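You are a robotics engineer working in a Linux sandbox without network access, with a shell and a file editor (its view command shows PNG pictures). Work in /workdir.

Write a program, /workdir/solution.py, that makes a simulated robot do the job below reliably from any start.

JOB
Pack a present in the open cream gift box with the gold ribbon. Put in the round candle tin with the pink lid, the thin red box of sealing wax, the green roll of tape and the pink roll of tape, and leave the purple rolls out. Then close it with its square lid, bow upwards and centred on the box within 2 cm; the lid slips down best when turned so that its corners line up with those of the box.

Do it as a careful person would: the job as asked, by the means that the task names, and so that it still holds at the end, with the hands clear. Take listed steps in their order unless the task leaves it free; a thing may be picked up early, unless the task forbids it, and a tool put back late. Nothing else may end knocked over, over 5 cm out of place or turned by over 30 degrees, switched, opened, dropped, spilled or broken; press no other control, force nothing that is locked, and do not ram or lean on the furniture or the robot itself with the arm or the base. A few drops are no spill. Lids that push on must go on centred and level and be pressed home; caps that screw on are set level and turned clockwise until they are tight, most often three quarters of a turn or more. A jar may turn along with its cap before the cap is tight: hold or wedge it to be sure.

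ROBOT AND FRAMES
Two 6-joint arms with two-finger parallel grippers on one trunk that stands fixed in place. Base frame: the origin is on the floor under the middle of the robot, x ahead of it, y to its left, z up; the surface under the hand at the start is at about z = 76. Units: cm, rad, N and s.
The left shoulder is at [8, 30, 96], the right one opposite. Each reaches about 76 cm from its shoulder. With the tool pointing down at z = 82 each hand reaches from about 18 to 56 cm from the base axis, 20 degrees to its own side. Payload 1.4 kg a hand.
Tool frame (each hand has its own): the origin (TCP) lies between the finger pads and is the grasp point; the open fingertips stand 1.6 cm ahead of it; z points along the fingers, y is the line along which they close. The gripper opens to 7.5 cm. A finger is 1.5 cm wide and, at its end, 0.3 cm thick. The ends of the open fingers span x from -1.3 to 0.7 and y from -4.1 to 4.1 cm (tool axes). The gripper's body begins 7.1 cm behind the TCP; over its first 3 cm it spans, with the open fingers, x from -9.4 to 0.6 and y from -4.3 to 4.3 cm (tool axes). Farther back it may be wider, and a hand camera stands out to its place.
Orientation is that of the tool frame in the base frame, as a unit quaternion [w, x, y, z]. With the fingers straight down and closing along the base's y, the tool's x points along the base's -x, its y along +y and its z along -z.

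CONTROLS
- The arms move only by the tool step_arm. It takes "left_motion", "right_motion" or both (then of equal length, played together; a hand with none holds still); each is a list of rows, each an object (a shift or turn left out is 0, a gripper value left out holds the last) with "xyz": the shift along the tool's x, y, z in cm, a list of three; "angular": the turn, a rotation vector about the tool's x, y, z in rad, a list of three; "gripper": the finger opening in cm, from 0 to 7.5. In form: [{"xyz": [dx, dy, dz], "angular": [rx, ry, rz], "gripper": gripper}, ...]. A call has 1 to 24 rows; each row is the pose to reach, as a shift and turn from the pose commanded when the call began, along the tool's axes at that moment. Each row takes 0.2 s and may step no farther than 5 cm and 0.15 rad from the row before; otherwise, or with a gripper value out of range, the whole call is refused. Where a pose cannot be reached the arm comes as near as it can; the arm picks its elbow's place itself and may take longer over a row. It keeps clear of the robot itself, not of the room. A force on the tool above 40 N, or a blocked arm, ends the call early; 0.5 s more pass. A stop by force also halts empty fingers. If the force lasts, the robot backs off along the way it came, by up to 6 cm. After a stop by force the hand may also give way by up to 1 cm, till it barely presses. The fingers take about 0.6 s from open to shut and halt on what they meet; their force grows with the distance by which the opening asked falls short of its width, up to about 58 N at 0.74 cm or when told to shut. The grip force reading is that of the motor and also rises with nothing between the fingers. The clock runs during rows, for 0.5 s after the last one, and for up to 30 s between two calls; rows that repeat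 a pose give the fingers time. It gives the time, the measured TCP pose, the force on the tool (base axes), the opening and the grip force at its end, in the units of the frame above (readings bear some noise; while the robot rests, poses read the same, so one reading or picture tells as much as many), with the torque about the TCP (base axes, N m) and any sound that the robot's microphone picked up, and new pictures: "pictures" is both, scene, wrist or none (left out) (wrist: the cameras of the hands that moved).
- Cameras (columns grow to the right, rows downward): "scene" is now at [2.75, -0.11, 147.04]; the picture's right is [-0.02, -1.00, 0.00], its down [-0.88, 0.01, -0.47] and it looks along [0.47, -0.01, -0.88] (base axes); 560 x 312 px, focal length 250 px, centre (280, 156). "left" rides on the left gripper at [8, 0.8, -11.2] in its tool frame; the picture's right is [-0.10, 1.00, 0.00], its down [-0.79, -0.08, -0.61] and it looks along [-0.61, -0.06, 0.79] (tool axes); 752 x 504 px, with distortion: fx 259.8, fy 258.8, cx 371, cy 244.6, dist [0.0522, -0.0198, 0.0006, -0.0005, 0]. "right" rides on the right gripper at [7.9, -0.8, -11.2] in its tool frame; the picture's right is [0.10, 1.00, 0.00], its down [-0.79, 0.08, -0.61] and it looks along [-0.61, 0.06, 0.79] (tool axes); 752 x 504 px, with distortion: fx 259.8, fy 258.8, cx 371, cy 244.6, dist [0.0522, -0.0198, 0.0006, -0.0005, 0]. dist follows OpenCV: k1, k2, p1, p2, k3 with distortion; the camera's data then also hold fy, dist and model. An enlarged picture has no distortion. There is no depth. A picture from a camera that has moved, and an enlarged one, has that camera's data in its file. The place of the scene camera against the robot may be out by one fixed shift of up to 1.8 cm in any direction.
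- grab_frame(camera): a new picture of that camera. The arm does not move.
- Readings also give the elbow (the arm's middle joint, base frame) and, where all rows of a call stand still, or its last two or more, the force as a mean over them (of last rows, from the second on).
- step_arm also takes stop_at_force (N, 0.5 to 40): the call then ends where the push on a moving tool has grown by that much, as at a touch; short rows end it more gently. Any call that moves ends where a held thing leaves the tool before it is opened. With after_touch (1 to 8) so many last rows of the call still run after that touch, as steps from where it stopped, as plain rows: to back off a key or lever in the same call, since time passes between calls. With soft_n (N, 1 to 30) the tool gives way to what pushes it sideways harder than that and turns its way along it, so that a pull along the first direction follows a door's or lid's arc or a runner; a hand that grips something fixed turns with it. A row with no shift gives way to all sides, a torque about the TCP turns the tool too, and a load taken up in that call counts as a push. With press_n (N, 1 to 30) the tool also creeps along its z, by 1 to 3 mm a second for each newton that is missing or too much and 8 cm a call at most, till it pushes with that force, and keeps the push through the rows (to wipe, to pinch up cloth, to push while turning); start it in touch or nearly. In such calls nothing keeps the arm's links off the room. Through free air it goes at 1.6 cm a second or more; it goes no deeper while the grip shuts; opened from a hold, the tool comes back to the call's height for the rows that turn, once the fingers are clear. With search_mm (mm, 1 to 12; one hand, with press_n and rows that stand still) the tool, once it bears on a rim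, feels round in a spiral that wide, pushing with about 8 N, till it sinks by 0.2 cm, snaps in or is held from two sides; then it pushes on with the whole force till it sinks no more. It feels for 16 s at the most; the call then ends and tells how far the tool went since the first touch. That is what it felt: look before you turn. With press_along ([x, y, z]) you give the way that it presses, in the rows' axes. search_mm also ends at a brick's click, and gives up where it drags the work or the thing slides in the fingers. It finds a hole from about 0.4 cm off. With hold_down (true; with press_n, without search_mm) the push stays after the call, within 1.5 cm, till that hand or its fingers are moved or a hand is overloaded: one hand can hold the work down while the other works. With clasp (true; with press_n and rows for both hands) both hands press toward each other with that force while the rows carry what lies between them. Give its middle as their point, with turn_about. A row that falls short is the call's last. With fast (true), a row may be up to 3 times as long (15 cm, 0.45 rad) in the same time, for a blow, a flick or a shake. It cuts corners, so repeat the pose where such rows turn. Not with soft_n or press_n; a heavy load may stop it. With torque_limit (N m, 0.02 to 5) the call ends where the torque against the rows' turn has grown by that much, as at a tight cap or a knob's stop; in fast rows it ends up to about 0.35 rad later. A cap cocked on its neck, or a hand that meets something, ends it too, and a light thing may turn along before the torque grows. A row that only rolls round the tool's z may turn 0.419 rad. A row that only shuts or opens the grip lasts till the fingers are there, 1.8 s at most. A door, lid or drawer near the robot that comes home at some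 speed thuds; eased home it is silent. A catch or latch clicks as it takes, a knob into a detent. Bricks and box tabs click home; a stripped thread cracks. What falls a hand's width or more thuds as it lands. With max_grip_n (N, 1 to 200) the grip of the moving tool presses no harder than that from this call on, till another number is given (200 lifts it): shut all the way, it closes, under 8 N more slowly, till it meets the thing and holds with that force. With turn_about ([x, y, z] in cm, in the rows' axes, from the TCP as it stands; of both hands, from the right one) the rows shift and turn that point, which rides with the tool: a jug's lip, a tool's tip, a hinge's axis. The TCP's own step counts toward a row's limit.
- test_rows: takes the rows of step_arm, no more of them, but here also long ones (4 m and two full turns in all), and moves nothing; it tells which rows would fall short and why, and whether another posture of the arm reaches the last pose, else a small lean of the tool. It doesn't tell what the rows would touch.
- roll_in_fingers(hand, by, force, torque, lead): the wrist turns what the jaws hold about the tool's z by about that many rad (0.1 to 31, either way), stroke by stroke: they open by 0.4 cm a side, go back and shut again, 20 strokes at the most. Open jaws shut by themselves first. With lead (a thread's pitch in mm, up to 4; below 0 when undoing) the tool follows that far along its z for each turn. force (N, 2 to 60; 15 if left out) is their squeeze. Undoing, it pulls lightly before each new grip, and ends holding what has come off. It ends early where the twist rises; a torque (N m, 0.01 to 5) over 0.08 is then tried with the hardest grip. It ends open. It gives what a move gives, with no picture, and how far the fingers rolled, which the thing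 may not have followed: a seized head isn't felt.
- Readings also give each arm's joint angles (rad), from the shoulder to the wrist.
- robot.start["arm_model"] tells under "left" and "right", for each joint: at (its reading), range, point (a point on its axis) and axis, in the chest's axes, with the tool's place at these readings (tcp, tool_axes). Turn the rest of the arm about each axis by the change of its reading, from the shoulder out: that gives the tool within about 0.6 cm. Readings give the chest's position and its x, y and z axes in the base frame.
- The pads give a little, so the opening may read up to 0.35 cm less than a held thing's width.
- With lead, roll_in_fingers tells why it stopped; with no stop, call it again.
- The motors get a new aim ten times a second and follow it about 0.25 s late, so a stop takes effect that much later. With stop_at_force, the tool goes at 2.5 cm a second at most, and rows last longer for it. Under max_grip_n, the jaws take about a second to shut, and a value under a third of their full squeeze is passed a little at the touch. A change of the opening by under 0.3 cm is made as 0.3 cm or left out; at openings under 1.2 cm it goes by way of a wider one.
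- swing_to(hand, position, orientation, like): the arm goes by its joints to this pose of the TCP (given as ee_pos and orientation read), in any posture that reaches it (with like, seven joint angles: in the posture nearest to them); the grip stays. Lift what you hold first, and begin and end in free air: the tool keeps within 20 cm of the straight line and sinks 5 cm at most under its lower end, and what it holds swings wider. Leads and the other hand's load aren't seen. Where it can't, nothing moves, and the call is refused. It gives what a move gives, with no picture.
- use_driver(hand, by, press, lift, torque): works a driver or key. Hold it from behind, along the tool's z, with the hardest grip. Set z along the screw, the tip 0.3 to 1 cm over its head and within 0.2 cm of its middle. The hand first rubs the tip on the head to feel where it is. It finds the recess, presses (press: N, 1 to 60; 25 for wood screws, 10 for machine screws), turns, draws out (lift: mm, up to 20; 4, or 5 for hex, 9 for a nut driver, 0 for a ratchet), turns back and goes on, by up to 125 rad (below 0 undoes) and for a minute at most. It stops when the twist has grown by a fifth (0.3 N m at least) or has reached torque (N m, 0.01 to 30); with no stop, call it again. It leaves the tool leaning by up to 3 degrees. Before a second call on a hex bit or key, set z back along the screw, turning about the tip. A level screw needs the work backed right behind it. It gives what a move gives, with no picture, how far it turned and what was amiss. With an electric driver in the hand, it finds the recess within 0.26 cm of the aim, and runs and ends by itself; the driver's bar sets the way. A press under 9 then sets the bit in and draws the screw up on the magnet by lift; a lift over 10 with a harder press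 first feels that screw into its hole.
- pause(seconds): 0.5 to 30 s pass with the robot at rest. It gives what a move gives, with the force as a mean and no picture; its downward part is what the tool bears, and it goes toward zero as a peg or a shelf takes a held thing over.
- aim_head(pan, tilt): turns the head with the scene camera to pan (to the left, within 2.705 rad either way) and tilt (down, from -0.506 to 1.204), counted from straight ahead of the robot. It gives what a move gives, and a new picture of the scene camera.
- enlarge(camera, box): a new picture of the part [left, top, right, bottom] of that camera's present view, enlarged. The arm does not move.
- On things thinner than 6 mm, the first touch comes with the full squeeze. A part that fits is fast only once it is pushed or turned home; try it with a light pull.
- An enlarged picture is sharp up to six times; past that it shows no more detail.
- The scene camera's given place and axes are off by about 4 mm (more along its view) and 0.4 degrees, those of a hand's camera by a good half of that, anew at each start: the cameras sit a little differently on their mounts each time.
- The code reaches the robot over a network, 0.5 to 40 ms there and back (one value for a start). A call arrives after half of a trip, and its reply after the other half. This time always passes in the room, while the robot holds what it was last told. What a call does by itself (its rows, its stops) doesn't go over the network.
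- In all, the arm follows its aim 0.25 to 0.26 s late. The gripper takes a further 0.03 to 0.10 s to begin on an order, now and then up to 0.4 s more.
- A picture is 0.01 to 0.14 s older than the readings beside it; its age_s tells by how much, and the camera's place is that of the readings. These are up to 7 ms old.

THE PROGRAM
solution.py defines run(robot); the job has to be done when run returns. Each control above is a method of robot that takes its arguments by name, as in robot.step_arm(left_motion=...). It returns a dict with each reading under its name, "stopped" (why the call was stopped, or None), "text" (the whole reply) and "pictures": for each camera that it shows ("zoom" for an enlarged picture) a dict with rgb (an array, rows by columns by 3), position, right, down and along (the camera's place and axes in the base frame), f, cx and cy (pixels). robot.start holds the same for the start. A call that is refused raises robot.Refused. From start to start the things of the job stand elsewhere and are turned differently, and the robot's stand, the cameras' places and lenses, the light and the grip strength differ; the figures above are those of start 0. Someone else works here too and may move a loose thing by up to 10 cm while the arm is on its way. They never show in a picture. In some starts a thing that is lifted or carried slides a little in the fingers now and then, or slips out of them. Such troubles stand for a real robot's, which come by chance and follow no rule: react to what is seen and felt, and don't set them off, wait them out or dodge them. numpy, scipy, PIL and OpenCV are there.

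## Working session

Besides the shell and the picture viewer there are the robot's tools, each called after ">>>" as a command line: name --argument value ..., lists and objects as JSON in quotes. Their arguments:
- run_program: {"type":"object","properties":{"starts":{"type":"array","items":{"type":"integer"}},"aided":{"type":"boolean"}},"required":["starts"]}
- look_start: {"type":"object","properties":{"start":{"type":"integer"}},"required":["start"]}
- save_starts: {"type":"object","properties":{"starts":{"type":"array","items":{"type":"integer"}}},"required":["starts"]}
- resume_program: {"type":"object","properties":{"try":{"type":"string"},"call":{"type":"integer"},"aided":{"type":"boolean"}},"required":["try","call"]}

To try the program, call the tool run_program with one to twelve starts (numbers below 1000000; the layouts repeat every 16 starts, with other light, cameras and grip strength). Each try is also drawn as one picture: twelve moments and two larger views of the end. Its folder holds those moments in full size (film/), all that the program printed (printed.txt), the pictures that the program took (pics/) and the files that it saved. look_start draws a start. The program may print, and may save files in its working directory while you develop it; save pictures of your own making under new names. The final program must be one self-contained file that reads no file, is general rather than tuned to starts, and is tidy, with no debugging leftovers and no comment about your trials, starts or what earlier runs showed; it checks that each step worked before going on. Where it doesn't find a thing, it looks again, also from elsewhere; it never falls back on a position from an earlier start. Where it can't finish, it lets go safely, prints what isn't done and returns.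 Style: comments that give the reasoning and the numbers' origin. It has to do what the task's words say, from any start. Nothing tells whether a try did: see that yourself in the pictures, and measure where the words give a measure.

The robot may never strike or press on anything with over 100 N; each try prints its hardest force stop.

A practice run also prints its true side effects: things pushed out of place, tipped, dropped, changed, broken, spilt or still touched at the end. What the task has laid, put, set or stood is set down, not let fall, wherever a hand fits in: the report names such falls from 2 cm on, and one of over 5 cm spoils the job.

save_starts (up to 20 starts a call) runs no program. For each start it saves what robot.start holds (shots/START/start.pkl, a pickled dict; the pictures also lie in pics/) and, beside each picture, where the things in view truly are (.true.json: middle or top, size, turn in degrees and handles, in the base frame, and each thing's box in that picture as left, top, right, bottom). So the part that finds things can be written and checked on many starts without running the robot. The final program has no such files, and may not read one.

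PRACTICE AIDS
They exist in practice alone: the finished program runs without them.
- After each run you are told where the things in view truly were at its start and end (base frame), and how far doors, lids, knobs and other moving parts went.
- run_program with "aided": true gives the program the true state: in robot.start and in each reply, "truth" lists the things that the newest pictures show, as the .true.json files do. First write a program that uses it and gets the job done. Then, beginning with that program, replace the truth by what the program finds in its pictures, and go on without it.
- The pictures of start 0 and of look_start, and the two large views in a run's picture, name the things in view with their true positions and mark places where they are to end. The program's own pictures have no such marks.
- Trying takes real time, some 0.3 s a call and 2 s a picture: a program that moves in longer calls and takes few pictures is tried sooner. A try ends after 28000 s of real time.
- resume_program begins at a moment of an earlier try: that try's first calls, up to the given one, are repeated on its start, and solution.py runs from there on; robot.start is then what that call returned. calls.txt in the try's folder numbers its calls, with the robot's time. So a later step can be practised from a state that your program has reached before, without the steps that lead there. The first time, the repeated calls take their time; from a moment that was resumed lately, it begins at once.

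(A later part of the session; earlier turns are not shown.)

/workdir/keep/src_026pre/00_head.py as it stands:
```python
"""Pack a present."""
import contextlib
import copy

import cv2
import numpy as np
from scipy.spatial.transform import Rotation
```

```bash
cd /workdir && cat src/00_head.py src/10_geometry.py src/20_things.py src/30_vision.py
```

```text
"""Pack four presents into the gift box and close it with its lid.

Seeing. The things' sizes are known, so each is found by fitting its outline to the edges in a
picture, and told from its look-alikes by colour. The head's camera finds everything on the desk.

Calibrating. The arms' readings are out by several degrees, while the lid has under 2 mm of play.
So each hand first looks at the box and the lid from five postures and fits its joints' offsets.

Packing. The tin, the wax and the two tapes go in one by one. For each, the hand, the grasp and
the place in the box are chosen so that the gripper keeps clear of the walls and the thing can be
set down rather than dropped. A hand then looks into the box for it.

Closing. The lid is taken by the knot of its bow and goes on corner first. The head's camera then
checks that it sits level, centred and all the way down.

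A step that finds something amiss (a thing moved, missed or slipped) raises Setback. The job then
looks at the desk anew and goes on with whatever is left to do.
"""
import contextlib
import copy

import cv2
import numpy as np
from scipy.spatial.transform import Rotation


# ---------------------------------------------------------------------------
# Geometry. A pose is a 4 x 4 matrix; lengths are in cm, angles in rad.
# ---------------------------------------------------------------------------

X, Y, Z = np.eye(3)
DOWN = np.diag([-1.0, 1.0, -1.0])  # tool axes, fingers down, camera toward the robot


def turn(vector):
    return Rotation.from_rotvec(vector).as_matrix()


def pose(rotation=np.eye(3), position=(0, 0, 0)):
    rotation, position = np.asarray(rotation), np.asarray(position)
    T = np.zeros(np.broadcast_shapes(rotation.shape[:-2], position.shape[:-1]) + (4, 4))
    T[..., :3, :3], T[..., :3, 3], T[..., 3, 3] = rotation, position, 1
    return T


def inv(T):
    return pose(T[:3, :3].T, -T[:3, :3].T @ T[:3, 3])


def carry(T, points):
    """Points moved by one pose, or by each of a stack of poses."""
    if T.ndim == 3:
        return points @ T[:, :3, :3].swapaxes(1, 2) + T[:, None, :3, 3]
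    return np.asarray(points, float) @ T[:3, :3].T + T[:3, 3]


def shifted(T, shift):
    return pose(T[..., :3, :3], T[..., :3, 3] + shift)


def nudge(step, pivot):
    """The rigid motion that turns by step[3:] about pivot and shifts by step[:3]."""
    R = turn(step[3:])
    return pose(R, pivot - R @ pivot + step[:3])


def difference(A, B):
    """The shift and turn, in base axes, that take pose B to pose A."""
    return np.r_[A[:3, 3] - B[:3, 3], Rotation.from_matrix(A[:3, :3] @ B[:3, :3].T).as_rotvec()]


def between(A, B, share):
    return nudge(share * difference(B, A), A[:3, 3]) @ A


def upright(x, y, z, yaw=0.0):
    return pose(turn(yaw * Z), (x, y, z))


def yaw_of(T):
    return float(np.arctan2(T[1, 0], T[0, 0]))


def lean_of(T):
    return float(np.arccos(np.clip(T[2, 2], -1, 1)))


def wrap(angle, period=2 * np.pi):
    return (angle + period / 2) % period - period / 2


def tool_axes(heading, tilt, roll=0.0):
    """Fingers leaning by tilt from straight down toward heading, and by roll to their side."""
    return turn(heading * Z) @ turn(roll * X) @ turn(-tilt * Y) @ DOWN


class Chain:
    """One arm's kinematics: a yaw joint, three parallel pitch joints and a two-axis wrist."""

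    def __init__(self, start, side):
        model = start["arm_model"][side]
        chest = pose(np.transpose(start["chest axes"]), start["chest position"])
        real = np.linalg.norm(model["axis"], axis=1) > 0.5  # one listed joint is a dummy
        self.zero = np.array(model["at"])[real]
        self.limits = np.array(model["range"])[real]
        self.points = carry(chest, np.array(model["point"])[real])
        axes = np.array(model["axis"])[real] @ chest[:3, :3].T
        self.axes = axes / np.linalg.norm(axes, axis=1)[:, None]
        tool = Rotation.from_matrix(np.transpose(model["tool_axes"])).as_matrix()
        self.tool = chest @ pose(tool, model["tcp"])
        # Take as reference the posture whose last axis lies in the arm's plane:
        # from there the wrist's three turns are plain Euler angles.
        pitch, yaw, roll = self.axes[3:]
        angle = -np.arctan((roll @ pitch) / (np.cross(yaw, roll) @ pitch))
        square = nudge(np.r_[0, 0, 0, angle * yaw], self.points[4])
        self.zero[4] += angle
        self.tool = square @ self.tool
        self.points[5], self.axes[5] = carry(square, self.points[5]), square[:3, :3] @ roll
        self.wrist = self.points[5] + self.axes[5] * ((self.points[4] - self.points[5]) @ self.axes[5])
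        self.base = self.points[0]

    def forward(self, q):
        T = np.eye(4)
        for angle, axis, point in zip(q - self.zero, self.axes, self.points):
            T = T @ nudge(np.r_[0, 0, 0, angle * axis], point)
        return T @ self.tool

    def inverse(self, T):
        """Joint angles (elbow up) for one pose or a stack, and the reach left over in cm."""
        stack = T.reshape(-1, 4, 4) @ inv(self.tool)
        pitch, yaw, roll = self.axes[3:]
        ahead = np.cross(pitch, Z)

        def planar(points):  # place in the arm's plane, as a complex number
            return (points - self.base) @ ahead + 1j * points[..., 2]

        wrist = stack[:, :3, :3] @ self.wrist + stack[:, :3, 3] - self.base
        azimuth = np.arctan2(wrist @ pitch, wrist @ ahead)
        frame = np.c_[pitch, yaw, np.cross(pitch, yaw)]
        rest = frame.T @ turn(-azimuth[:, None] * Z) @ stack[:, :3, :3] @ frame
        total = np.arctan2(-rest[:, 1, 2], rest[:, 2, 2])
        side = np.arcsin(np.clip(rest[:, 0, 2], -1, 1))
        spin = np.arctan2(-rest[:, 0, 1], rest[:, 0, 0]) * np.sign(roll @ frame[:, 2])
        shoulder, elbow, hinge = planar(self.points[1:4])
        upper, fore = elbow - shoulder, hinge - elbow
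        span = (np.hypot(wrist[:, 0], wrist[:, 1]) + 1j * (wrist[:, 2] + self.base[2])
                - (planar(self.wrist) - hinge) * np.exp(-1j * total) - shoulder)
        a, b, c = abs(upper), abs(fore), np.abs(span)
        bend = np.arccos(np.clip((c * c - a * a - b * b) / (2 * a * b), -1, 1))
        first = np.angle(upper * (a + b * np.exp(-1j * bend)) / span)
        second = bend - np.angle(upper / fore)
        q = self.zero + np.c_[azimuth * self.axes[0, 2], first, second,
                              total - first - second, side, spin]
        spare = a + b - c
        return (q, spare) if T.ndim == 3 else (q[0], spare[0])

    def margin(self, q):
        """How far the joint nearest to one of its ends is from it."""
        return np.minimum(q - self.limits[:, 0], self.limits[:, 1] - q).min(axis=-1)


# ---------------------------------------------------------------------------
# The things. Each has its origin in the middle of its underside. Sizes were
# measured in calibrated pictures and are good to about half a millimetre.
# ---------------------------------------------------------------------------

DESK = 76.0
BOX_HALF, BOX_HEIGHT, BOX_WALL, BOX_FLOOR = 6.54, 9.7, 0.17, 0.38
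LID_HALF, LID_HEIGHT, RIBBON_HALF, KNOT_TOP = 6.96, 3.08, 0.87, 5.2
LID_ROUNDING, LID_CORNER = 0.35, 0.5  # the radii of its upper and of its upright edges
LID_DEPTH = 2.6  # how far the lid slips down over the box
TIN_RADIUS, TIN_HEIGHT = 3.35, 1.8
TAPE_RADIUS, TAPE_BORE, TAPE_HEIGHT = 2.2, 1.44, 1.52
WAX_THICK, WAX_LONG, WAX_WIDE = 1.44, 10.84, 4.62
SIDES = np.array([X, Y, -X, -Y])


def edge(start, end, bright, spacing=0.5, trim=0.3):
    """Samples of a straight edge: rows of point, tangent and the way to its brighter side."""
    length = np.linalg.norm(end - start)
    tangent = (end - start) / length
    at = np.linspace(trim, length - trim, max(2, int(length / spacing)))[:, None]
    return np.c_[start + at * tangent, np.tile(np.r_[tangent, bright], (len(at), 1))]


def circle(radius, height, outward, count):
    angle = np.arange(count) * 2 * np.pi / count
    spoke = np.c_[np.cos(angle), np.sin(angle), 0 * angle]
    return np.c_[radius * spoke + height * Z, np.cross(Z, spoke), outward * spoke]


def box_outline(eye):
    """The box's silhouette, and the near rims, which are brighter than the shaded inside."""
    h, top, edges = BOX_HALF, BOX_HEIGHT * Z, []
    for n, t in zip(SIDES, np.roll(SIDES, -1, 0)):
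        faces_eye = eye @ n > h
        if faces_eye:
            inner = (h - BOX_WALL) * n + top
            edges += [edge(inner - h * t, inner + h * t, n), edge(h * (n - t), h * (n + t), Z)]
        else:
            edges.append(edge(h * (n - t) + top, h * (n + t) + top, -n))
        if faces_eye != (eye @ t > h):
            edges.append(edge(h * (n + t), h * (n + t) + top, -t if faces_eye else -n))
    return np.vstack(edges)


def lid_outline(eye):
    """The lid's silhouette and the ribbon, which runs along its y; the bow's loops lie along x."""
    h, r, edges = LID_HALF, LID_ROUNDING, []
    for n, t in zip(SIDES, np.roll(SIDES, -1, 0)):
        if eye @ n > h:
            middle, inward = h * n, Z
        else:  # the line of sight grazes the rounded upper edge
            core = (h - r) * n + (LID_HEIGHT - r) * Z
            inward = (eye - core) @ n * Z - (eye - core) @ Z * n
            inward /= np.linalg.norm(inward)
            middle = core - r * inward
        edges.append(edge(middle - h * t, middle + h * t, inward, trim=0.7))
        if (eye @ n > h) != (eye @ t > h):
            core = (h - LID_CORNER) * (n + t)
            out = np.cross(Z, eye - core)
            out *= np.sign(out @ core) / np.linalg.norm(out)
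            edges.append(edge(core + LID_CORNER * out, core + LID_CORNER * out + LID_HEIGHT * Z, -out, trim=0.4))
    for n in (X, -X):
        for t in (Y, -Y):
            foot = RIBBON_HALF * n + LID_HEIGHT * Z
            edges.append(edge(foot + 2.5 * t, foot + (h - r) * t, n))
    return np.vstack(edges)


def tin_outline(eye):
    """The bright metal ring round the label, just inside the lid's rolled edge."""
    return circle(TIN_RADIUS - 0.1, TIN_HEIGHT - 0.08, -1, 48)


def tape_outline(eye):
    return np.vstack([circle(TAPE_RADIUS, TAPE_HEIGHT, -1, 32), circle(TAPE_BORE, TAPE_HEIGHT, 1, 20)])


def wax_outline(width, height):
    """The upper face of the wax box, whose length is along x: its 0.15 cm wide gold border."""
    half = np.array([WAX_LONG, width, 0]) / 2
    edges = [edge(half * (n - t) + height * Z, half * (n + t) + height * Z, -n, spacing)
             for n, t, spacing in zip(SIDES, np.roll(SIDES, -1, 0), [0.12, 0.5] * 2)]
    edges += [edge(half * (n - X) - 0.15 * n + height * Z, half * (n + X) - 0.15 * n + height * Z, n, 1.0, 0.6)
              for n in (Y, -Y) if width < height]
    return lambda eye: np.vstack(edges)


def gap(out, up):
    """Signed distance from a prism, given those from its sides and from its top."""
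    return np.where((out > 0) & (up > 0), np.hypot(out, up), np.maximum(out, up))


class Shape:
    """half: half the length and width; period: the turn after which it looks the same (0: round)."""

    def __init__(self, outline, half, height, period):
        self.outline, self.half, self.height, self.period = outline, np.array(half), height, period
        if period:
            foot = np.vstack([np.linspace(n - t, n + t, 6)[:-1] * [*half, 0]
                              for n, t in zip(SIDES, np.roll(SIDES, -1, 0))])
        else:
            foot = circle(half[0], 0, 1, 16)[:, :3]
        self.foot, self.hull = foot, np.vstack([foot, foot + height * Z])

    def outside(self, points):
        """Signed distance from the footprint to points given in the shape's own frame."""
        if self.period:
            return gap(np.abs(points[..., 0]) - self.half[0], np.abs(points[..., 1]) - self.half[1])
        return np.hypot(points[..., 0], points[..., 1]) - self.half[0]

    def distance(self, points):
        return gap(self.outside(points), points[..., 2] - self.height)


BOX = Shape(box_outline, [BOX_HALF] * 2, BOX_HEIGHT, np.pi / 2)
LID = Shape(lid_outline, [LID_HALF] * 2, LID_HEIGHT, np.pi)
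TIN = Shape(tin_outline, [TIN_RADIUS] * 2, TIN_HEIGHT, 0)
TAPE = Shape(tape_outline, [TAPE_RADIUS] * 2, TAPE_HEIGHT, 0)
WAX = Shape(wax_outline(WAX_THICK, WAX_WIDE), [WAX_LONG / 2, WAX_THICK / 2], WAX_WIDE, np.pi)
WAX_FLAT = Shape(wax_outline(WAX_WIDE, WAX_THICK), [WAX_LONG / 2, WAX_WIDE / 2], WAX_THICK, np.pi)


# ---------------------------------------------------------------------------
# Seeing: search a picture for a shape's outline, then fit the outline closely.
# ---------------------------------------------------------------------------

# An edge counts for less where it is darker on the side that should be brighter, as happens
# before the window's glare on the desk, or in the box.
REVERSED = 0.5


class View:
    """A picture with its camera. `pose` is the best guess of where that camera is."""

    def __init__(self, picture):
        self.picture, self.rgb = picture, picture["rgb"]
        axes = np.c_[picture["right"], picture["down"], picture["along"]]
        self.given = pose(Rotation.from_matrix(axes).as_matrix(), picture["position"])
        self.pose, self.pivot = self.given, self.given[:3, 3]
        self.focal = np.array([picture["f"], picture.get("fy", picture["f"])])
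        self.centre = np.array([picture["cx"], picture["cy"]]) - 0.5  # in array indices
        self.lens = picture.get("dist")
        self.tone = cv2.GaussianBlur(self.rgb.astype(np.float32).mean(2) / 255, (0, 0), 0.7)
        self.clear = np.ones(self.tone.shape, np.uint8)  # 0 where the robot hides the view
        # How far a thing found on the desk may be from where the search put it.
        self.on_desk = np.array([1.0, 1.0, 0.15, 0.004, 0.004, 0.2])

    def project(self, points, camera=None):
        local = carry(inv(self.pose if camera is None else camera), points)
        depth = np.maximum(local[..., 2], 0.3)
        x, y = local[..., 0] / depth, local[..., 1] / depth
        if self.lens is not None:
            k1, k2, p1, p2, k3 = self.lens
            r2 = np.minimum(x * x + y * y, 3.2)  # the polynomial folds back outside the picture
            k = 1 + k1 * r2 + k2 * r2 ** 2 + k3 * r2 ** 3
            x, y = (x * k + 2 * p1 * x * y + p2 * (r2 + 2 * x * x),
                    y * k + p1 * (r2 + 2 * y * y) + 2 * p2 * x * y)
        pixels = np.stack([x, y], -1) * self.focal + self.centre
        pixels[local[..., 2] < 0.3] = -1e4
        return np.clip(pixels, -1e4, 1e4)

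    @staticmethod
    def sample(image, pixels, border=cv2.BORDER_REPLICATE):
        grid = pixels.astype(np.float32)
        values = cv2.remap(image, grid if grid.ndim == 3 else grid[None], None,
                           cv2.INTER_LINEAR, borderMode=border)
        return values if grid.ndim == 3 else values[0]

    def shows(self, pixels):
        return self.sample(self.clear, pixels, cv2.BORDER_CONSTANT) > 0

    def hide(self, points):
        """Mask the convex solid with these corners, and 3 pixels round it."""
        points = np.vstack([points, (points[:, None] + points[None]).reshape(-1, 3) / 2])
        pixels = self.project(points)
        pixels = pixels[np.abs(pixels).max(1) < 9e3]
        if len(pixels) > 2:
            hull = cv2.convexHull(np.round(pixels).astype(np.int32))
            cv2.fillConvexPoly(self.clear, hull, 0)
            cv2.polylines(self.clear, [hull], True, 0, 7)

    def within(self, frame):
        """A copy that counts places and turns from this frame."""
        view = copy.copy(self)
        view.pose, view.pivot = inv(frame) @ self.pose, carry(inv(frame), self.pivot)
        return view

    def through(self, corners):
        """A copy that shows only what is seen through an opening with these corners."""
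        view, window = copy.copy(self), np.zeros_like(self.clear)
        cv2.fillConvexPoly(window, cv2.convexHull(np.round(self.project(corners)).astype(np.int32)), 1)
        view.clear = self.clear * window
        return view

    def colours(self, points):
        """The colours at those of the points that are in view."""
        pixels = self.project(points)
        return self.sample(self.rgb, pixels)[self.shows(pixels)].astype(float)


def outline_of(shape, T, eye):
    rows = shape.outline(carry(inv(T), eye))
    return carry(T, rows[:, :3]), rows[:, 3:6] @ T[:3, :3].T, rows[:, 6:] @ T[:3, :3].T


def across(project, points, tangents, brighter):
    """Where edge samples fall under a projection, and the unit normals to their brighter side."""
    at = project(points)
    along = project(points + 0.05 * tangents) - at
    normals = np.c_[-along[:, 1], along[:, 0]]
    normals /= np.linalg.norm(normals, axis=1)[:, None] + 1e-9
    flip = ((project(points + 0.05 * brighter) - at) * normals).sum(1) < 0
    return at, np.where(flip[:, None], -normals, normals)


def search(view, shape, low, high, floor, count=5):
    """The likeliest upright poses of a shape that stands at height `floor` between two corners.

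    The picture is warped onto the plane of the shape's top, where its outline keeps its size.
    Lower edges still shift with the viewing angle, so the outline is made anew for each tile.
    """
    cell = 0.3 if shape.half.min() > 5 else 0.15
    tile, ways, height, eye = round(4.5 / cell) * 2, 16, floor + shape.height, view.pose[:3, 3]
    if eye[2] < height + 1:
        return []
    border = int((np.hypot(*shape.half) + 10) / cell) if shape is BOX or shape is LID else int(6 / cell)
    tiles = np.ceil((np.asarray(high) - low) / cell / tile).astype(int)
    origin = (np.asarray(low) + high) / 2 - (tiles * tile / 2 + border) * cell
    gx, gy = np.meshgrid(*(origin[k] + cell * np.arange(tiles[k] * tile + 2 * border) for k in (0, 1)))
    pixels = view.project(np.dstack([gx, gy, np.full_like(gx, height)]))
    visible = cv2.erode(view.shows(pixels).astype(np.uint8), None).astype(np.float32)
    tone = cv2.GaussianBlur(np.log(view.sample(view.tone, pixels) + 0.1), (0, 0), 0.6)
    dx, dy = (cv2.Sobel(tone, cv2.CV_32F, *order) / 4 for order in ((1, 0), (0, 1)))
    response = []
    for angle in np.arange(ways) * 2 * np.pi / ways:
        c, s = np.float32(np.cos(angle)), np.float32(np.sin(angle))
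        rise = dx * c + dy * s
        step = np.tanh(np.maximum(np.abs(rise) - np.abs(dx * s - dy * c), 0) / 0.2)
        response.append(cv2.blur(cv2.dilate(step * np.where(rise > 0, visible, REVERSED * visible), None), (3, 3)))
    windows = np.lib.stride_tricks.sliding_window_view(np.array(response + [visible]), (tile, tile), (1, 2))

    def on_plane(points):
        drop = np.maximum(eye[2] - points[:, 2:], 0.5)
        return (eye[:2] + (points[:, :2] - eye[:2]) * (eye[2] - height) / drop - origin) / cell

    # Between two tried turns the shape's far end moves by about three cells.
    turns = max(1, round(shape.period * shape.half.max() / cell / 3))
    found = []
    for i, j in np.ndindex(*tiles):
        corner = border + tile * np.array([i, j])
        middle = origin + (corner + tile // 2) * cell
        if not windows[-1, corner[1], corner[0]].any():
            continue
        for yaw in np.arange(turns) * shape.period / turns:
            at, normals = across(on_plane, *outline_of(shape, upright(*middle, floor, yaw), eye))
            at = np.round(at).astype(int) - tile // 2
            u, v = np.clip(at, 0, np.array(windows.shape[2:0:-1]) - 1).T
            way = np.round(np.arctan2(normals[:, 1], normals[:, 0]) / (2 * np.pi) * ways).astype(int) % ways
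            score = windows[way, v, u].sum(0) / np.maximum(windows[-1, v, u].sum(0), 0.6 * len(u))
            row, column = np.unravel_index(score.argmax(), score.shape)
            found.append((score[row, column], *(origin + (corner + (column, row)) * cell), yaw))
    best = []
    for score, x, y, yaw in sorted(found, reverse=True):
        if score < 0.25 or len(best) == count:
            break
        if all(np.hypot(x - T[0, 3], y - T[1, 3]) > 2
               or shape.period and abs(wrap(yaw - yaw_of(T), shape.period)) > 0.3 for T in best):
            best.append(upright(x, y, floor, yaw))
    return best


class Fit:
    """Moves a camera and some things until the things' outlines lie on edges in the picture.

    `things` lists (shape, pose, spread); a spread is how far (3 shifts, 3 turns) the pose may
    be off. The camera's `doubt` is the covariance of such a step about the view's pivot, and
    `camera` a pose to start from. `reach` is how far, in cm, edges are looked for at first.
    """

    def __init__(self, view, things, doubt=None, camera=None, reach=0.5):
        self.view, self.things, self.pivot = view, things, view.pivot
        self.prior = np.diag(1 / np.concatenate([np.full(6, 1e-5)] + [t[2] for t in things]) ** 2)
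        if doubt is not None:
            self.prior[:6, :6] = np.linalg.inv(doubt)
        self.step = np.zeros(len(self.prior))
        if camera is not None:
            self.step[:6] = difference(camera @ inv(view.pose) @ pose(position=self.pivot),
                                       pose(position=self.pivot))
        self.update()
        scale = view.focal[0] / np.linalg.norm(things[0][1][:3, 3] - view.pose[:3, 3])  # pixels per cm
        reach, self.tolerance = reach * scale, np.clip(0.1 * scale, 1.5, 2.5)
        for pixels in [reach * 0.6 ** k for k in range(8) if reach * 0.6 ** k > 3.5] + [3, 3]:
            self.improve(pixels)

    def update(self):
        self.camera = nudge(self.step[:6], self.pivot) @ self.view.pose
        self.poses = [nudge(step, T[:3, 3]) @ T
                      for (_, T, _), step in zip(self.things, self.step[6:].reshape(-1, 6))]

    def improve(self, reach):
        view = self.view
        outlines = [outline_of(t[0], T, self.camera[:3, 3]) for t, T in zip(self.things, self.poses)]
        owner = np.concatenate([np.full(len(o[0]), k) for k, o in enumerate(outlines)])
        points, tangents, brighter = map(np.vstack, zip(*outlines))
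        at, normals = across(lambda p: view.project(p, self.camera), points, tangents, brighter)
        shown = view.shows(at)
        # Candidate edges: peaks of the step in brightness along each normal, to a fraction of a pixel.
        offsets = np.arange(-reach, reach + 0.01, 0.5)
        line = at[:, None] + offsets[:, None] * normals[:, None]
        ahead, behind = (view.sample(view.tone, line + s * normals[:, None]) for s in (1, -1))
        rise = (ahead - behind) * view.shows(line) * shown[:, None]
        rise = np.maximum(rise, -REVERSED * rise)
        before, here, after = rise[:, :-2], rise[:, 1:-1], rise[:, 2:]
        contrast = here / ((ahead + behind)[:, 1:-1] / 2 + 0.1)
        strength = np.tanh(contrast / 0.3) * ((here > before) & (here >= after) & (contrast > 0.04))
        peak = offsets[1:-1] + 0.25 * np.clip(
            (before - after) / np.minimum(before - 2 * here + after, -1e-6), -1, 1)
        # How each sample moves along its normal with each unknown.
        slope = np.stack([((view.project(points + 0.02 * axis, self.camera) - at) * normals).sum(1) / 0.02
                          for axis in np.eye(3)], 1) * shown[:, None]
        J = np.zeros((len(at), len(self.step)))
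        J[:, :6] = -np.c_[slope, np.cross(points - self.pivot - self.step[:3], slope)]
        for k, T in enumerate(self.poses):
            own = owner == k
            J[own, 6 + 6 * k:12 + 6 * k] = np.c_[slope[own], np.cross(points[own] - T[:3, 3], slope[own])]
        # Reweighted least squares, the tolerance shrinking so that stray edges drop out.
        change, rows = np.zeros(len(self.step)), np.arange(len(at))
        for width in np.maximum(np.repeat([0.6, 0.45, 0.33, 0.25, 0.2], 2) * reach, 1.0):
            miss = peak - (J @ change)[:, None]
            liking = strength * np.exp(-0.5 * (miss / width) ** 2)
            pick = liking.argmax(1)
            weight = liking[rows, pick] / (2 * width) ** 2  # neighbours err alike: count each as a quarter
            information = J.T @ (J * weight[:, None]) + self.prior
            change = np.linalg.solve(information, J.T @ (weight * peak[rows, pick]) - self.prior @ self.step)
        self.step = self.step + change
        self.update()
        self.covariance = np.linalg.inv(information)
        held = (np.abs(miss[rows, pick]) < self.tolerance) & (strength[rows, pick] > 0.2)
        self.pixels, self.held = at[shown], held[shown]
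        # For each thing: the share of its outline in view, and the share of that which lies on edges.
        self.shown = np.array([shown[owner == k].mean() for k in range(len(self.things))])
        self.support = np.array([held[owner == k].mean() for k in range(len(self.things))])
        self.support /= np.maximum(self.shown, 1e-6)
```

```bash
cd /workdir && cat src/70_world.py src/40_gripper.py
```

```text
# ---------------------------------------------------------------------------
# Telling the things apart, and finding them with the head's camera.
# ---------------------------------------------------------------------------

WORK_AREA = np.array([[14.0, -54.0], [74.0, 46.0]])  # all that the hands can reach


def tint(view, T, points):
    """The logarithms of red / green and blue / green at points of a thing; NaN if hidden or burnt out."""
    colours = view.colours(carry(T, points))
    usable = colours[colours[:, 1] < 248]
    if len(usable) <= max(2, len(colours) / 4):
        return np.full(2, np.nan)
    colour = np.median(usable, 0) + 5
    return np.log(colour[[0, 2]] / colour[1])


def tape_colour(view, shape, T):
    """Judged on the shaded side wall where 4 pixels of it show, since the top is often burnt out.

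    Red and blue add up to about -0.2 on the green roll and +0.2 on the pink one; blue alone is
    under -0.05 on both, and over 0.2 on a purple one.
    """
    eye = carry(inv(T), view.pose[:3, 3])
    ring = circle(1, 0, 1, 40)[:, :3]
    facing = ring[ring @ eye > 0.6 * np.hypot(*eye[:2])] * TAPE_RADIUS
    tints = [tint(view, T, ring * (TAPE_RADIUS + TAPE_BORE) / 2 + TAPE_HEIGHT * Z)]
    if view.focal[0] * TAPE_HEIGHT * (np.hypot(*eye[:2]) - TAPE_RADIUS) / (eye @ eye) > 4:
        tints.insert(0, tint(view, T, np.vstack([facing + height * Z for height in (0.5, 0.75, 1.0)])))
    red, blue = next((t for t in tints if not np.isnan(t[0])), tints[0])
    note('      ~tint', red, blue)
    return "purple" if blue > 0.08 else "green" if red + blue < -0.03 else "pink" if red > 0 else None


def tin_colour(view, shape, T):
    """On the label's stripes red and blue add up to over 0.1; on the polish tin's cream label, to under 0."""
    colours = view.colours(carry(T, np.vstack([circle(r, TIN_HEIGHT, 1, 36)[:, :3] for r in (1.7, 2.0, 2.3)]))) + 5
    if len(colours) < 10:
        return None
    red, blue = np.log(colours[:, [0, 2]] / colours[:, 1:2]).T
    return "pink" if np.percentile(red + blue, 75) > 0.05 and np.median(red) < 0.7 and np.median(blue) < 0.1 else None


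def wax_colour(view, shape, T):
    """Red at both ends and in the middle, as far as they show."""
    reds = [tint(view, T, np.array([(x + step, y * shape.half[1], shape.height)
                                    for step in (-0.4, 0, 0.4) for y in (-0.4, 0.4)]))[0] for x in (-4.2, 0, 4.2)]
    return "red" if np.fmin.reduce(reds) > 0.55 else None


def ribbon_colour(view, shape, T):
    """The ribbon and the bow make a cross that has less blue than the quarters between, burnt out or not."""
    def blue(ways, distances):
        colours = view.colours(carry(T, np.vstack([k * ways for k in distances]) + LID_HEIGHT * Z)) + 5
        return colours[:, 2] / colours[:, 1]
    cross, quarters = blue(SIDES, range(1, 7)), blue(SIDES + np.roll(SIDES, 1, 0), (3, 4, 5))
    return "gold" if len(quarters) and np.sum(cross < 0.8 * np.median(quarters)) > 5 else None


def along_ribbon(view, T):
    """A lid's pose, or the one a quarter turn on: unlike the bow, the ribbon runs on over the lid's edge."""
    def gold(T):  # at the edge nearer to the eye, on the top and down the wall
        near = np.sign(carry(inv(T), view.pose[:3, 3])[1])
        points = [(x, near * (LID_HALF - max(k, 0)), LID_HEIGHT + min(k, 0))
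                  for x in (-0.3, 0.3) for k in (1.2, 0.6, -0.6, -1.2)]
        colours = view.colours(carry(T, points)) + 5
        return np.sum(1 - colours[:, 2] / colours[:, 1]) / max(len(colours), 1)
    return max(T, T @ upright(0, 0, 0, np.pi / 2), key=gold)


def merit(fit):
    return fit.support[0] * fit.shown[0] ** 0.2


class Thing:
    def __init__(self, name, shapes, colour=None, judge=None):
        self.name, self.shapes, self.colour, self.judge = name, shapes, colour, judge
        self.shape, self.pose = shapes[0], None  # pose is None while it isn't on the desk, or not found

    def sightings(self, view, low, high, count=3, support=0.65, floor=DESK, leeway=0):
        """Fits of this thing between two corners, the best first; `sure` marks those of its colour.

        It stands at height `floor`; `leeway` widens the spread of its pose.
        """
        guesses = [(shape, T) for shape in self.shapes for T in search(view, shape, low, high, floor, count)]
        fits = [Fit(view, [(shape, T, view.on_desk + leeway)], reach=0.5 + np.max(leeway) / 2) for shape, T in guesses]
        if self.pose is not None and np.all((low < self.pose[:2, 3]) & (self.pose[:2, 3] < high)):
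            fits += [Fit(view, [(self.shape, self.pose, view.on_desk + leeway)], reach=reach) for reach in (0.5, 1.2)]
        for f in fits: note('    ~sight', self.name, f.poses[0][:3,3], float(np.degrees(yaw_of(f.poses[0]))), float(np.degrees(lean_of(f.poses[0]))), f.support, f.shown, self.judge and self.judge(view, f.things[0][0], f.poses[0]))
        kept = []
        for fit in fits:
            if fit.support[0] > support and fit.shown[0] > 0.35:
                colour = self.judge and self.judge(view, fit.things[0][0], fit.poses[0])
                # Glare or shade can spoil a colour; an outline just where the thing was needs none.
                stayed = self.moved(fit) < 1.2
                fit.sure = colour == self.colour or stayed and fit.support[0] > 0.6
                if colour in (self.colour, None):
                    kept.append((fit.sure + merit(fit) + 0.15 * stayed, fit))
        return [fit for _, fit in sorted(kept, key=lambda entry: -entry[0])]

    def near(self, view, middle, radius, sure=True, **where):
        fits = self.sightings(view, middle[:2] - radius, middle[:2] + radius, 2 if radius < 5 else 4, **where)
        return fits[0] if fits and (fits[0].sure or not sure) else None

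    def aligned(self, T):
        """Of the poses that look the same as T, the one turned most like the last known."""
        if self.pose is None:
            return T
        apart = yaw_of(self.pose) - yaw_of(T)
        return T @ upright(0, 0, 0, apart - (wrap(apart, self.shape.period) if self.shape.period else 0))

    def moved(self, fit):
        """How far a sighting puts the thing's farthest part from where it was thought to be."""
        if self.pose is None or fit.things[0][0] is not self.shape:
            return np.inf
        apart = difference(self.aligned(fit.poses[0]), self.pose)
        return np.hypot(*apart[:2]) + abs(apart[5]) * self.shape.half.max()

    def take(self, fit):
        self.shape = fit.things[0][0]
        self.pose = self.aligned(fit.poses[0])

    def hull(self):
        return carry(self.pose, self.shape.hull)


class Head:
    def __init__(self, robot):
        self.robot, self.whole = robot, None
        self.rise = None  # how much higher the camera is than it is said to be

    def view(self, picture):
        view = View(picture)
        if self.rise is None:
            view.on_desk = view.on_desk + (0, 0, 1.2, 0.005, 0.005, 0)
        else:
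            view.pose = shifted(view.given, self.rise * Z)
        return view

    def aim(self, pan, tilt):
        self.whole = self.view(self.robot.aim_head(pan=pan, tilt=tilt)["pictures"]["scene"])

    def zoom(self, points, margin=1.6):
        """A new picture that just holds these points, enlarged six times at the most."""
        pixels, full = self.whole.project(points), np.array(self.whole.tone.shape[::-1])
        low, high = pixels.min(0), pixels.max(0)
        size = full * np.clip(margin * ((high - low) / full).max(), 1 / 6, 1)
        corner = np.clip((low + high - size) / 2, 0, full - size)
        box = np.round(np.r_[corner, corner + size]).astype(int).tolist()
        return self.view(self.robot.enlarge(camera="scene", box=box)["pictures"]["zoom"])

    def find(self, things):
        """Search the whole work area, and check each find in a close-up. Returns the fits."""
        wide = self.zoom(corners((*WORK_AREA[0] + 8, DESK), (*WORK_AREA[1] - 4, DESK)), 1.0)
        fits = {}
        for thing in things:
            # No colour tells the box from the stationery behind it, but it is moved by 10 cm at most.
            area = WORK_AREA if thing.judge or thing.pose is None else thing.pose[:2, 3] + [[-13], [13]]
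            # In the wide picture an outline tells more than a colour.
            for rough in sorted(thing.sightings(wide, *area, count=5, support=0.5),
                                key=lambda fit: -merit(fit) - 0.2 * fit.sure)[:3]:
                shape, T, _ = rough.things[0]
                # A close-up of the dark desk is overexposed, so the wide picture's colour will do.
                fit = thing.near(self.zoom(carry(T, shape.hull)), T[:3, 3], 2, not rough.sure, support=0.7)
                note('    ~close', thing.name, T[:2, 3], rough.support, rough.sure, fit and (fit.support, fit.sure))
                if fit:
                    fits[thing] = fit
                    break
        # The camera's given height may be out by 2 cm; the large things' sizes tell by how much.
        heights = [fit.poses[0][2, 3] for fit in fits.values() if fit.things[0][0] in (BOX, LID)]
        if self.rise is None and heights:
            note('rise', heights)
            self.rise = DESK - np.mean(heights)
            fits = {thing: thing.near(self.view(fit.view.picture), fit.poses[0][:3, 3], 2, sure=False)
                    for thing, fit in fits.items()}
        return {thing: fit for thing, fit in fits.items() if fit}


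# ---------------------------------------------------------------------------
# The gripper's shape in tool axes, measured in side views of it.
# ---------------------------------------------------------------------------

OPEN = 7.5
# A finger is a wedge both ways: at each z, how far back (-x) it reaches and how thick it is.
FINGER_Z = np.array([1.6, 1.0, 0.0, -1.0, -2.0, -3.0, -4.0, -4.8, -5.4, -7.0])
FINGER_BACK = np.array([-0.5, -1.1, -1.95, -2.8, -3.7, -4.6, -5.8, -7.2, -9.4, -9.4])
FINGER_THICK = np.array([0.25, 0.3, 0.5, 0.7, 1.05, 1.47, 1.9, 2.25, 2.4, 2.4])
FINGER_FRONT = 0.65
# Blocks as (lowest corner, highest corner): the rail, the motor and the wrist behind it.
BODY = [((-9.4, -4.3, -9.0), (0.65, 4.3, -6.3)), ((-7.3, -2.9, -20.0), (-1.5, 2.9, -9.0))]
# The camera on its rod, as balls (x, y, z, radius) that cover it on either hand.
CAMERA = np.array([(x, 0, -11.5, 0.7) for x in np.arange(-1.5, 6.1, 0.75)]
                  + [(7.6, y, -11.7, 1.6) for y in (-0.8, 0.8)])


def corners(low, high):
    return np.array(np.meshgrid(*zip(low, high)), float).reshape(3, -1).T


def finger_section(z, opening, side):
    back, thick = (np.interp(-z, -FINGER_Z, table) for table in (FINGER_BACK, FINGER_THICK))
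    return np.array([(x, side * (opening / 2 + y), z) for x in (FINGER_FRONT, back) for y in (0, thick)])


def skin(low, high, spacing):
    """Points on the faces of a block."""
    steps = [np.linspace(a, b, 2 + int((b - a) / spacing)) for a, b in zip(low, high)]
    grid = np.array(np.meshgrid(*steps)).reshape(3, -1).T
    return grid[(np.isclose(grid, low) | np.isclose(grid, high)).any(1)]


def gripper_cloud(opening):
    """Points on the fingers, the rail and the motor, for checks of clearance."""
    points = [skin(*BODY[0], 2.5), [(-4.4, 0, -18) + p for p in circle(2.9, 0, 1, 8)[:, :3]],
              [(-4.4, 0, -12) + p for p in circle(2.9, 0, 1, 8)[:, :3]]]
    for side in (1, -1):
        for z in np.r_[np.linspace(1.6, -5.4, 11), -7]:
            section = finger_section(z, opening, side)
            points += [section, np.linspace(section[1], section[3], 2 + int(-section[3, 0] / 2.2))[1:-1]]
    return np.vstack(points)


def hide_gripper(view, tool, opening):
    for side in (1, -1):
        for z0, z1 in zip(FINGER_Z[:-1], FINGER_Z[1:]):
            view.hide(carry(tool, np.vstack([finger_section(z, opening, side) for z in (z0, z1)])))
    for low, high in BODY:
        view.hide(carry(tool, corners(low, high)))


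def finger_silhouette():
    """Points and tangents along the open fingers as the hand's camera sees them.

    The visible back edge is the chamfer's, a little ahead of FINGER_BACK.
    """
    levels = [1.6, 1, 0, -1, -2, -3, -4]
    back = [(x, 3.75, z) for x, z in zip([-0.41, -0.96, -1.83, -2.46, -3.09, -3.72], levels)]
    outer = [(0.6, 3.75 + y, z) for y, z in zip([0.17, 0.29, 0.5, 0.67, 1.05, 1.47, 1.89], levels)]
    rows = [edge(np.array(a), np.array(b), Z, 0.2, 0.1)
            for line in (back, outer) for a, b in zip(line, line[1:])]
    rows = np.vstack(rows + [edge(np.array([0.6, 3.8, 1.4]), np.array([0.6, 3.95, 1.4]), Z, 0.03, 0)])
    rows = np.vstack([rows, rows * np.tile([1, -1, 1], 3)])
    return rows[:, :3], rows[:, 3:6]


def camera_seat(views, mount):
    """How far the camera sits from its nominal mount, from the open fingers in several pictures.

    The fingers stand still in the picture while the background changes, so their edges add up.
    """
    points, tangents = finger_silhouette()
    offsets = np.arange(-16, 16.01, 0.25)
    colours = [cv2.GaussianBlur(view.rgb.astype(np.float32), (0, 0), 0.8) for view in views]
    seat = np.zeros(3)
    for span in (0.7, 0.14):
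        def project(p):
            return views[0].project(p, shifted(mount, seat))
        at, normals = across(project, points, tangents, tangents)
        line = at[:, None] + offsets[:, None] * normals[:, None]
        contrast = sum(np.log1p(np.linalg.norm(View.sample(image, line + normals[:, None])
                                               - View.sample(image, line - normals[:, None]), axis=2) / 8)
                       for image in colours)
        slope = np.stack([((project(points + 0.02 * a) - at) * normals).sum(1) / 0.02 for a in np.eye(3)])
        trials = np.stack(np.meshgrid(*[np.linspace(-span, span, 17)] * 3), -1).reshape(-1, 3)
        index = np.clip(np.round((16 - trials @ slope) * 4).astype(int), 0, len(offsets) - 1)
        seat = seat + trials[contrast[np.arange(len(at)), index].mean(1).argmax()]
    return seat
```

```bash
cd /workdir && sed -n 1,290p src/80_job.py
```

```text
# ---------------------------------------------------------------------------
# The job.
# ---------------------------------------------------------------------------

HEAD_AIMS = [(-0.05, 1.0), (0.3, 1.1), (-0.4, 0.9)]  # pan, tilt: the whole desk, then more to either side
# Calibration views: (whether the right hand faces the lid instead of the box, cm short of that,
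# turn of the heading, tilt, roll, height). They differ in every joint, so that each offset shows.
CALIBRATION_LOOKS = [(False, 9, 0.0, 0.3, 0.0, 93), (False, 10, 0.8, 0.3, 0.0, 92), (True, 10, -0.7, 0.3, 0.0, 91),
                     (True, 12, 0.0, 0.65, 0.0, 91), (False, 11, -0.4, 0.4, 0.3, 93)]
LANDMARK = np.array([0.15, 0.15, 1e-3, 1e-3, 1e-3, 0.01])  # how well the head's camera places a thing
IN_FINGERS = np.array([0.6, 0.1, 0.6, 0.08, 0.2, 0.08])  # how a held thing may shift, in tool axes
SLID = 0.9  # half of the 1.8 cm by which the fingers overlap the lid's knot, or the standing wax box
ASKEW = np.array([0, 0, 1.5, 0.15, 0.15, 0])  # a lid caught on the rim, or a present on others
HAND_HEIGHT = np.array([0, 0, 0.1, 0, 0, 0])  # what a hand's camera adds to the doubt in height
TILTS = np.radians([0, 10, 20, 30, 40, 50])  # of the fingers, from straight down
# The lid's way on: its first corner's offsets beyond the box's two walls and depth below the rim,
# and its lean. At 0.19 rad the next two corners are 1.9 cm higher, so they stay over the rim.
LID_WAY = [(0.85, 0.85, -0.6, 0.19), (0.85, 0.85, 1.2, 0.19), (-0.7, 0.85, 1.2, 0.19), (-0.7, -0.7, 1.2, 0.19),
           (-1.1, -1.1, 1.2, 0), (-1.2, -1.2, 1.7, 0), (0, 0, LID_DEPTH + 0.1, 0)]
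RELAY = 0.4  # the cost of setting a thing down on the desk, to take it with a better grasp
SETBACKS = 14  # before it gives up: nearly three for each thing to be moved


class Job:
    def __init__(self, robot):
        self.robot, self.head = robot, Head(robot)
        self.hands = [Hand(robot, "left"), Hand(robot, "right")]
        self.box = Thing("gift box", [BOX])
        self.lid = Thing("lid", [LID], "gold", ribbon_colour)
        self.presents = [Thing("candle tin", [TIN], "pink", tin_colour),
                         Thing("sealing wax", [WAX, WAX_FLAT], "red", wax_colour),
                         Thing("green tape", [TAPE], "green", tape_colour),
                         Thing("pink tape", [TAPE], "pink", tape_colour)]
        self.things = [self.box, self.lid, *self.presents]
        self.packed = {}  # present: its pose in the box's frame
        self.grasps = []  # (thing, hand, tilt) of each grasp that was begun
        self.relayed = set()
        self.box_home = None  # where the box stood when the lid was first brought to it
        self.surveyed = self.closed = False

    def on_desk(self, *but):
        return [thing for thing in self.things if thing.pose is not None and thing not in but]

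    def obstacles(self, *but):
        return [(thing.shape, thing.pose) for thing in self.on_desk(*but)]

    def contents(self):
        return [(thing.shape, T) for thing, T in self.packed.items()]

    def over_box(self, T):
        return BOX.outside(carry(inv(self.box.pose), T[:3, 3])) < 0

    def holder(self, thing):
        return next((hand for hand in self.hands if hand.load is thing), None)

    def clear_for(self, hand=None):
        for other in self.hands:
            if other is not hand:
                other.park()

    # Looking ---------------------------------------------------------------

    def survey(self):
        """Find, with the arms out of the way, all that is neither packed nor held."""
        self.clear_for()
        missing = [thing for thing in self.things if thing not in self.packed and not self.holder(thing)]
        self.head.aim(*HEAD_AIMS[0])
        if self.box_home is not None and self.lid in missing and self.find_lid_on_box():
            missing = [thing for thing in missing if thing not in (self.box, self.lid)]
        for aim in HEAD_AIMS:
            if missing:
                if aim != HEAD_AIMS[0]:
                    self.head.aim(*aim)
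                for thing, fit in self.head.find(missing).items():
                    thing.take(fit)
                    thing.pose = upright(*thing.pose[:2, 3], DESK, yaw_of(thing.pose))
                    note('survey', thing.name, thing.pose[:2, 3], float(np.degrees(yaw_of(thing.pose))), fit.support)
                    missing.remove(thing)
        for thing in missing:
            note('MISSING', thing.name)
            if thing is not self.box:
                thing.pose = None
        if self.lid in missing and self.box.pose is not None:
            self.head.aim(*HEAD_AIMS[0])
            around = carry(self.box.pose, corners((-17, -17, 0), (17, 17, BOX_HEIGHT)))
            if self.find_fallen_lid(self.head.zoom(around, 1.0)):
                missing = []
        if self.box in missing:
            raise Setback("the gift box isn't to be seen")
        self.surveyed = True

    def find_lid_on_box(self):
        """Look whether the lid lies on the box, and if so whether it sits right."""
        view = self.head.zoom(np.vstack([self.box.hull(), self.box.hull() + 5 * Z]), 1.9)
        lid = self.lid.near(view, self.box.pose[:3, 3], 8, floor=RIM - LID_DEPTH / 2, leeway=ASKEW)
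        if not lid or lid.poses[0][2, 3] < DESK + 4:
            return False
        self.lid.take(lid)
        view.hide(self.lid.hull())
        box = max((Fit(view, [(BOX, T, view.on_desk)]) for T in (
            self.box.pose, self.box.aligned(upright(*self.lid.pose[:2, 3], DESK, yaw_of(self.lid.pose))))), key=merit)
        if box.support[0] > 0.65:
            self.box.take(box)
        on_box = inv(self.box.pose) @ self.lid.pose
        # One picture tells the distance poorly, so the lid's offset is taken across the line of
        # sight. Caught on the rim, it would lean by 0.18 rad or be 2.6 cm too high.
        sight = carry(inv(self.box.pose), view.pose[:3, 3]) - on_box[:3, 3]
        offset = on_box[:3, 3] - (BOX_HEIGHT - LID_DEPTH) * Z
        self.closed = (np.linalg.norm(np.cross(offset, sight)) < 0.6 * np.linalg.norm(sight)
                       and offset[2] < 1.4 and lean_of(on_box) < 0.08)
        note('lid on box', on_box[:3, 3], float(np.degrees(lean_of(on_box))), float(np.degrees(yaw_of(on_box))), lid.support, box.support, box.shown, self.closed)
        return True

    def calibrate(self, hand):
        """Learn where the hand truly is from its camera's views of the box and the lid."""
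        self.clear_for(hand)
        hand.forget()
        views, learnt, anchors = [], 0, set()
        for at_lid, short, swing, tilt, roll, height in CALIBRATION_LOOKS:
            anchor = self.lid if at_lid and hand.side == "right" and self.lid.pose is not None else self.box
            toward = anchor.pose[:3, 3] - hand.chain.base
            axes = tool_axes(np.arctan2(toward[1], toward[0]) + swing, tilt, roll)
            ahead = np.cross(axes[:, 1], Z)
            with contextlib.suppress(ShortFall):  # any pose will do, since the readings tell it
                hand.travel(hand.aloft(pose(axes, (*(anchor.pose[:3, 3] - short * ahead)[:2], height))), OPEN)
            view = hand.look()
            views.append(view)
            anchors.add(anchor)
            T = anchor.pose
            for rough in search(view, anchor.shape, T[:2, 3] - 4, T[:2, 3] + 4, DESK, 2):
                alone = Fit(view, [(anchor.shape, anchor.aligned(rough), view.on_desk)], view.doubt, reach=1.5)
                fit = Fit(view, [(anchor.shape, T, LANDMARK)] + [(*o, LANDMARK) for o in self.obstacles(anchor)],
                          view.doubt, T @ inv(alone.poses[0]) @ alone.camera, reach=0.8)
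                # A moved anchor would be at odds with the other things, or with what is known already.
                # The surprise is a chi-square of six terms: chance keeps it far under 40.
                surprise = fit.step[:6] @ np.linalg.solve(view.doubt, fit.step[:6])
                others = fit.support[1:][fit.shown[1:] > 0.6]
                note('cal', fit.step[:3], np.degrees(fit.step[3:6]), float(surprise), fit.support, fit.shown)
                if fit.support[0] > 0.75 and surprise < 40 and (len(others) < 2 or others.max() > 0.6):
                    hand.learn(fit)
                    learnt += 1
                    break
        hand.seat = camera_seat(views, hand.mount)
        note('seat', hand.seat, learnt, calib=(hand.side, hand.errors, hand.seat))
        if learnt < 3:
            raise Setback(f"the {hand.side} hand's camera didn't find the box where it was")
        hand.park()
        for anchor in anchors:  # had one been moved meanwhile, the calibration would be out by as much
            self.spot(self.head.zoom(anchor.hull()), anchor, 0.7)
        hand.calibrated = True

    def spot(self, view, thing, limit=1.8):
        """Refine a thing's pose in a picture. It is a setback if it has moved by over `limit`."""
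        before = thing.pose
        leeway = ASKEW / 3 if before[2, 3] > DESK + 1 else HAND_HEIGHT
        fit = thing.near(view, before[:3, 3], 4, support=0.5, floor=before[2, 3], leeway=leeway)  # glare can take half
        if not fit:
            raise Setback(f"the {thing.name} isn't where it was")
        moved = thing.moved(fit)
        thing.take(fit)
        note('  spot', thing.name, thing.pose[:3, 3], (thing.pose - before)[:3, 3], float(moved), fit.support, fit.shown, spot=(thing.name, thing.pose, view.pose))
        if moved > limit:
            raise Setback(f"the {thing.name} has been moved")

    def views_over_box(self):
        """Pictures straight down on the box and the desk round it, by one free hand after the other."""
        # From 29 cm up the walls hide little of the floor, and the fingers still clear the rim.
        plans = [(*plan_look(hand, self.box.pose[:3, 3], 29.0), hand) for hand in self.hands if not hand.load]
        for _, T, hand in sorted(plans, key=lambda plan: plan[0]):
            self.clear_for(hand)
            with contextlib.suppress(ShortFall):
                hand.travel(hand.aloft(T), OPEN)
            yield hand.look()

    def find_fallen_lid(self, view):
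        """Search round the box for the lid: flat on the desk, across the rim, or leaning on any side."""
        # With one edge on the desk and the other on the rim, it leans by asin(9.7 / 13.9) = 0.78 rad.
        leaning = pose(turn(0.78 * Y), (BOX_HALF + 5, 0, BOX_HEIGHT / 2))
        slopes = [(np.eye(4), 22), (pose(position=BOX_HEIGHT * Z), 8)]
        slopes += [(upright(0, 0, 0, heading) @ leaning, 8) for heading in np.arange(16) * np.pi / 8]
        fits = []
        for slope, radius in slopes:
            frame = self.box.pose @ slope
            rough = self.lid.near(view.within(frame), np.zeros(3), radius, floor=0, leeway=ASKEW, support=0.7)
            if rough:
                fits.append(Fit(view, [(LID, along_ribbon(view, frame @ rough.poses[0]), view.on_desk + ASKEW)]))
        for f in fits: note('fallen', f.poses[0][:3, 3], float(np.degrees(lean_of(f.poses[0]))), float(np.degrees(yaw_of(f.poses[0]))), f.support, f.shown)
        if fits:
            self.lid.take(max(fits, key=merit))
            view.hide(self.lid.hull())
            box = self.box.near(view, self.box.pose[:3, 3], 6)  # the lid may have pushed it
            if box:
                self.box.take(box)
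            note('  box by fallen lid', box and (box.poses[0][:3, 3], box.support, box.shown))
        return bool(fits)

    def look_into_box(self, thing):
        """Look into the box, and round it, for a present. Returns whether it was seen."""
        for view in self.views_over_box():
            self.spot(view, self.box)
            if self.find_in_box(view, thing):
                return True
            note('NOT SEEN in box', thing.name)
            fit = thing.near(view, self.box.pose[:3, 3], 22)
            if fit and not self.over_box(fit.poses[0]):
                self.packed.pop(thing, None)
                thing.take(fit)
                return True
        return False

    def find_in_box(self, view, thing):
        """Search the box's floor, and the top of each thing in it, for a present."""
        inner = BOX_HALF - 2 * BOX_WALL
        inside = view.through(carry(self.box.pose, corners((-inner, -inner, BOX_HEIGHT), (inner, inner, BOX_HEIGHT))))
        floors = {BOX_FLOOR} | {T[2, 3] + other.shape.height for other, T in self.packed.items() if other is not thing}
        thing.pose = self.box.pose @ self.packed[thing] if thing in self.packed else None
        fits = [thing.near(inside, self.box.pose[:3, 3], 5, floor=DESK + floor, leeway=ASKEW / 2, support=0.55)
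                for floor in floors]
        fits = [fit for fit in fits if fit and self.over_box(fit.poses[0])]
        thing.pose = None
        if fits:
            fit = max(fits, key=merit)
            thing.shape = fit.things[0][0]
            self.mark_packed(thing, inv(self.box.pose) @ fit.poses[0])
            note('in box', thing.name, (inv(self.box.pose) @ fit.poses[0])[:3, 3], float(np.degrees(lean_of(fit.poses[0]))), fit.support, fit.shown)
        return bool(fits)

    def mark_packed(self, thing, T):
        """A picture tells a thing's height poorly; what lies under the thing tells it well."""
        self.packed.pop(thing, None)
        self.packed[thing] = upright(*T[:2, 3], rest_height(T[None, :3, 3], self.contents())[0], yaw_of(T))

    def check_hold(self, hand):
        """Check that the load is still held. Returns whether it has slid far down in the fingers.

        A flat thing that slides is gone at once, but the lid and the standing wax box may go on
        hanging by their very tops, and the lid also turns on its knot. Only a picture tells that.
        """
        if not hand.holds():
            raise Setback(f"the {hand.load.name} slipped out of the fingers")
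        shape = hand.load.shape
        if shape not in (LID, WAX):
            return False
        view = hand.look()
        view = view.within(view.tool)
        fit = max((Fit(view, [(shape, inv(shifted(hand.grip, slide * Z)), IN_FINGERS)], reach=reach)
                   for slide, reach in ((0, 0.4), (0, 1.5), (0.8, 0.6), (1.6, 0.6))), key=merit)
        seen = inv(fit.poses[0]) if fit.support[0] > 0.5 else hand.grip
        slid = tips_of(seen) - tips_of(grip_on(shape, 0)) > SLID
        note('  hold', float(tips_of(seen) - tips_of(grip_on(shape, 0))), fit.step[6:9], np.degrees(fit.step[9:]), fit.support, fit.shown, hand.opening(), hold=(hand.load.name, hand.side, hand.grip, view.pose, view.tool, hand.opening()))
        if shape is LID:
            hand.grip = seen
        elif slid:  # only one end of the wax box shows, which tells no more than a long slide
            hand.grip = shifted(hand.grip, (tips_of(seen) - tips_of(hand.grip)) * Z)
        return slid

    def spot_box_past_load(self, hand):
        self.check_hold(hand)
        view = hand.look()
        view.hide(carry(view.tool @ inv(hand.grip), hand.load.shape.hull))
        self.spot(view, self.box)

    # Handling --------------------------------------------------------------

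    def placing_costs(self, thing):
        """For each hand and tilt of the grasp, the cost of putting a thing where it belongs."""
        def cost(hand, tilt):
            if thing is self.lid:
                return self.lid_way(hand, grip_on(LID, tilt))[0] + 0.2 * tilt  # upright, the knot holds best
            return plan_place(hand, thing.shape, grip_on(thing.shape, tilt), self.box.pose, self.contents())[0]
        return {(hand, tilt): cost(hand, tilt) for hand in self.hands for tilt in TILTS}

    def choose(self, thing):
        """The hand and the tilt to take a thing with. A grasp that came to nothing before costs more."""
        placing, costs = self.placing_costs(thing), {}
        for (hand, tilt), place in placing.items():
            pick = plan_pick(hand, thing.shape, thing.pose, tilt, self.obstacles(thing))[0]
            if pick < 1.5:  # beyond that the hand would run into something, or not reach
                costs[hand, tilt] = (pick + min(place, min(placing.values()) + RELAY)
                                     + 0.1 * self.grasps.count((thing, hand, tilt)))
        if not costs:
            raise Setback(f"no hand gets at the {thing.name}")
        hand, tilt = min(costs, key=costs.get)
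        note('PACK', thing.name, hand.side, float(np.degrees(tilt)), float(costs[hand, tilt]), float(placing[hand, tilt]))
        self.grasps.append((thing, hand, tilt))
        return hand, tilt

    def relay(self, hand, cost, placing):
```

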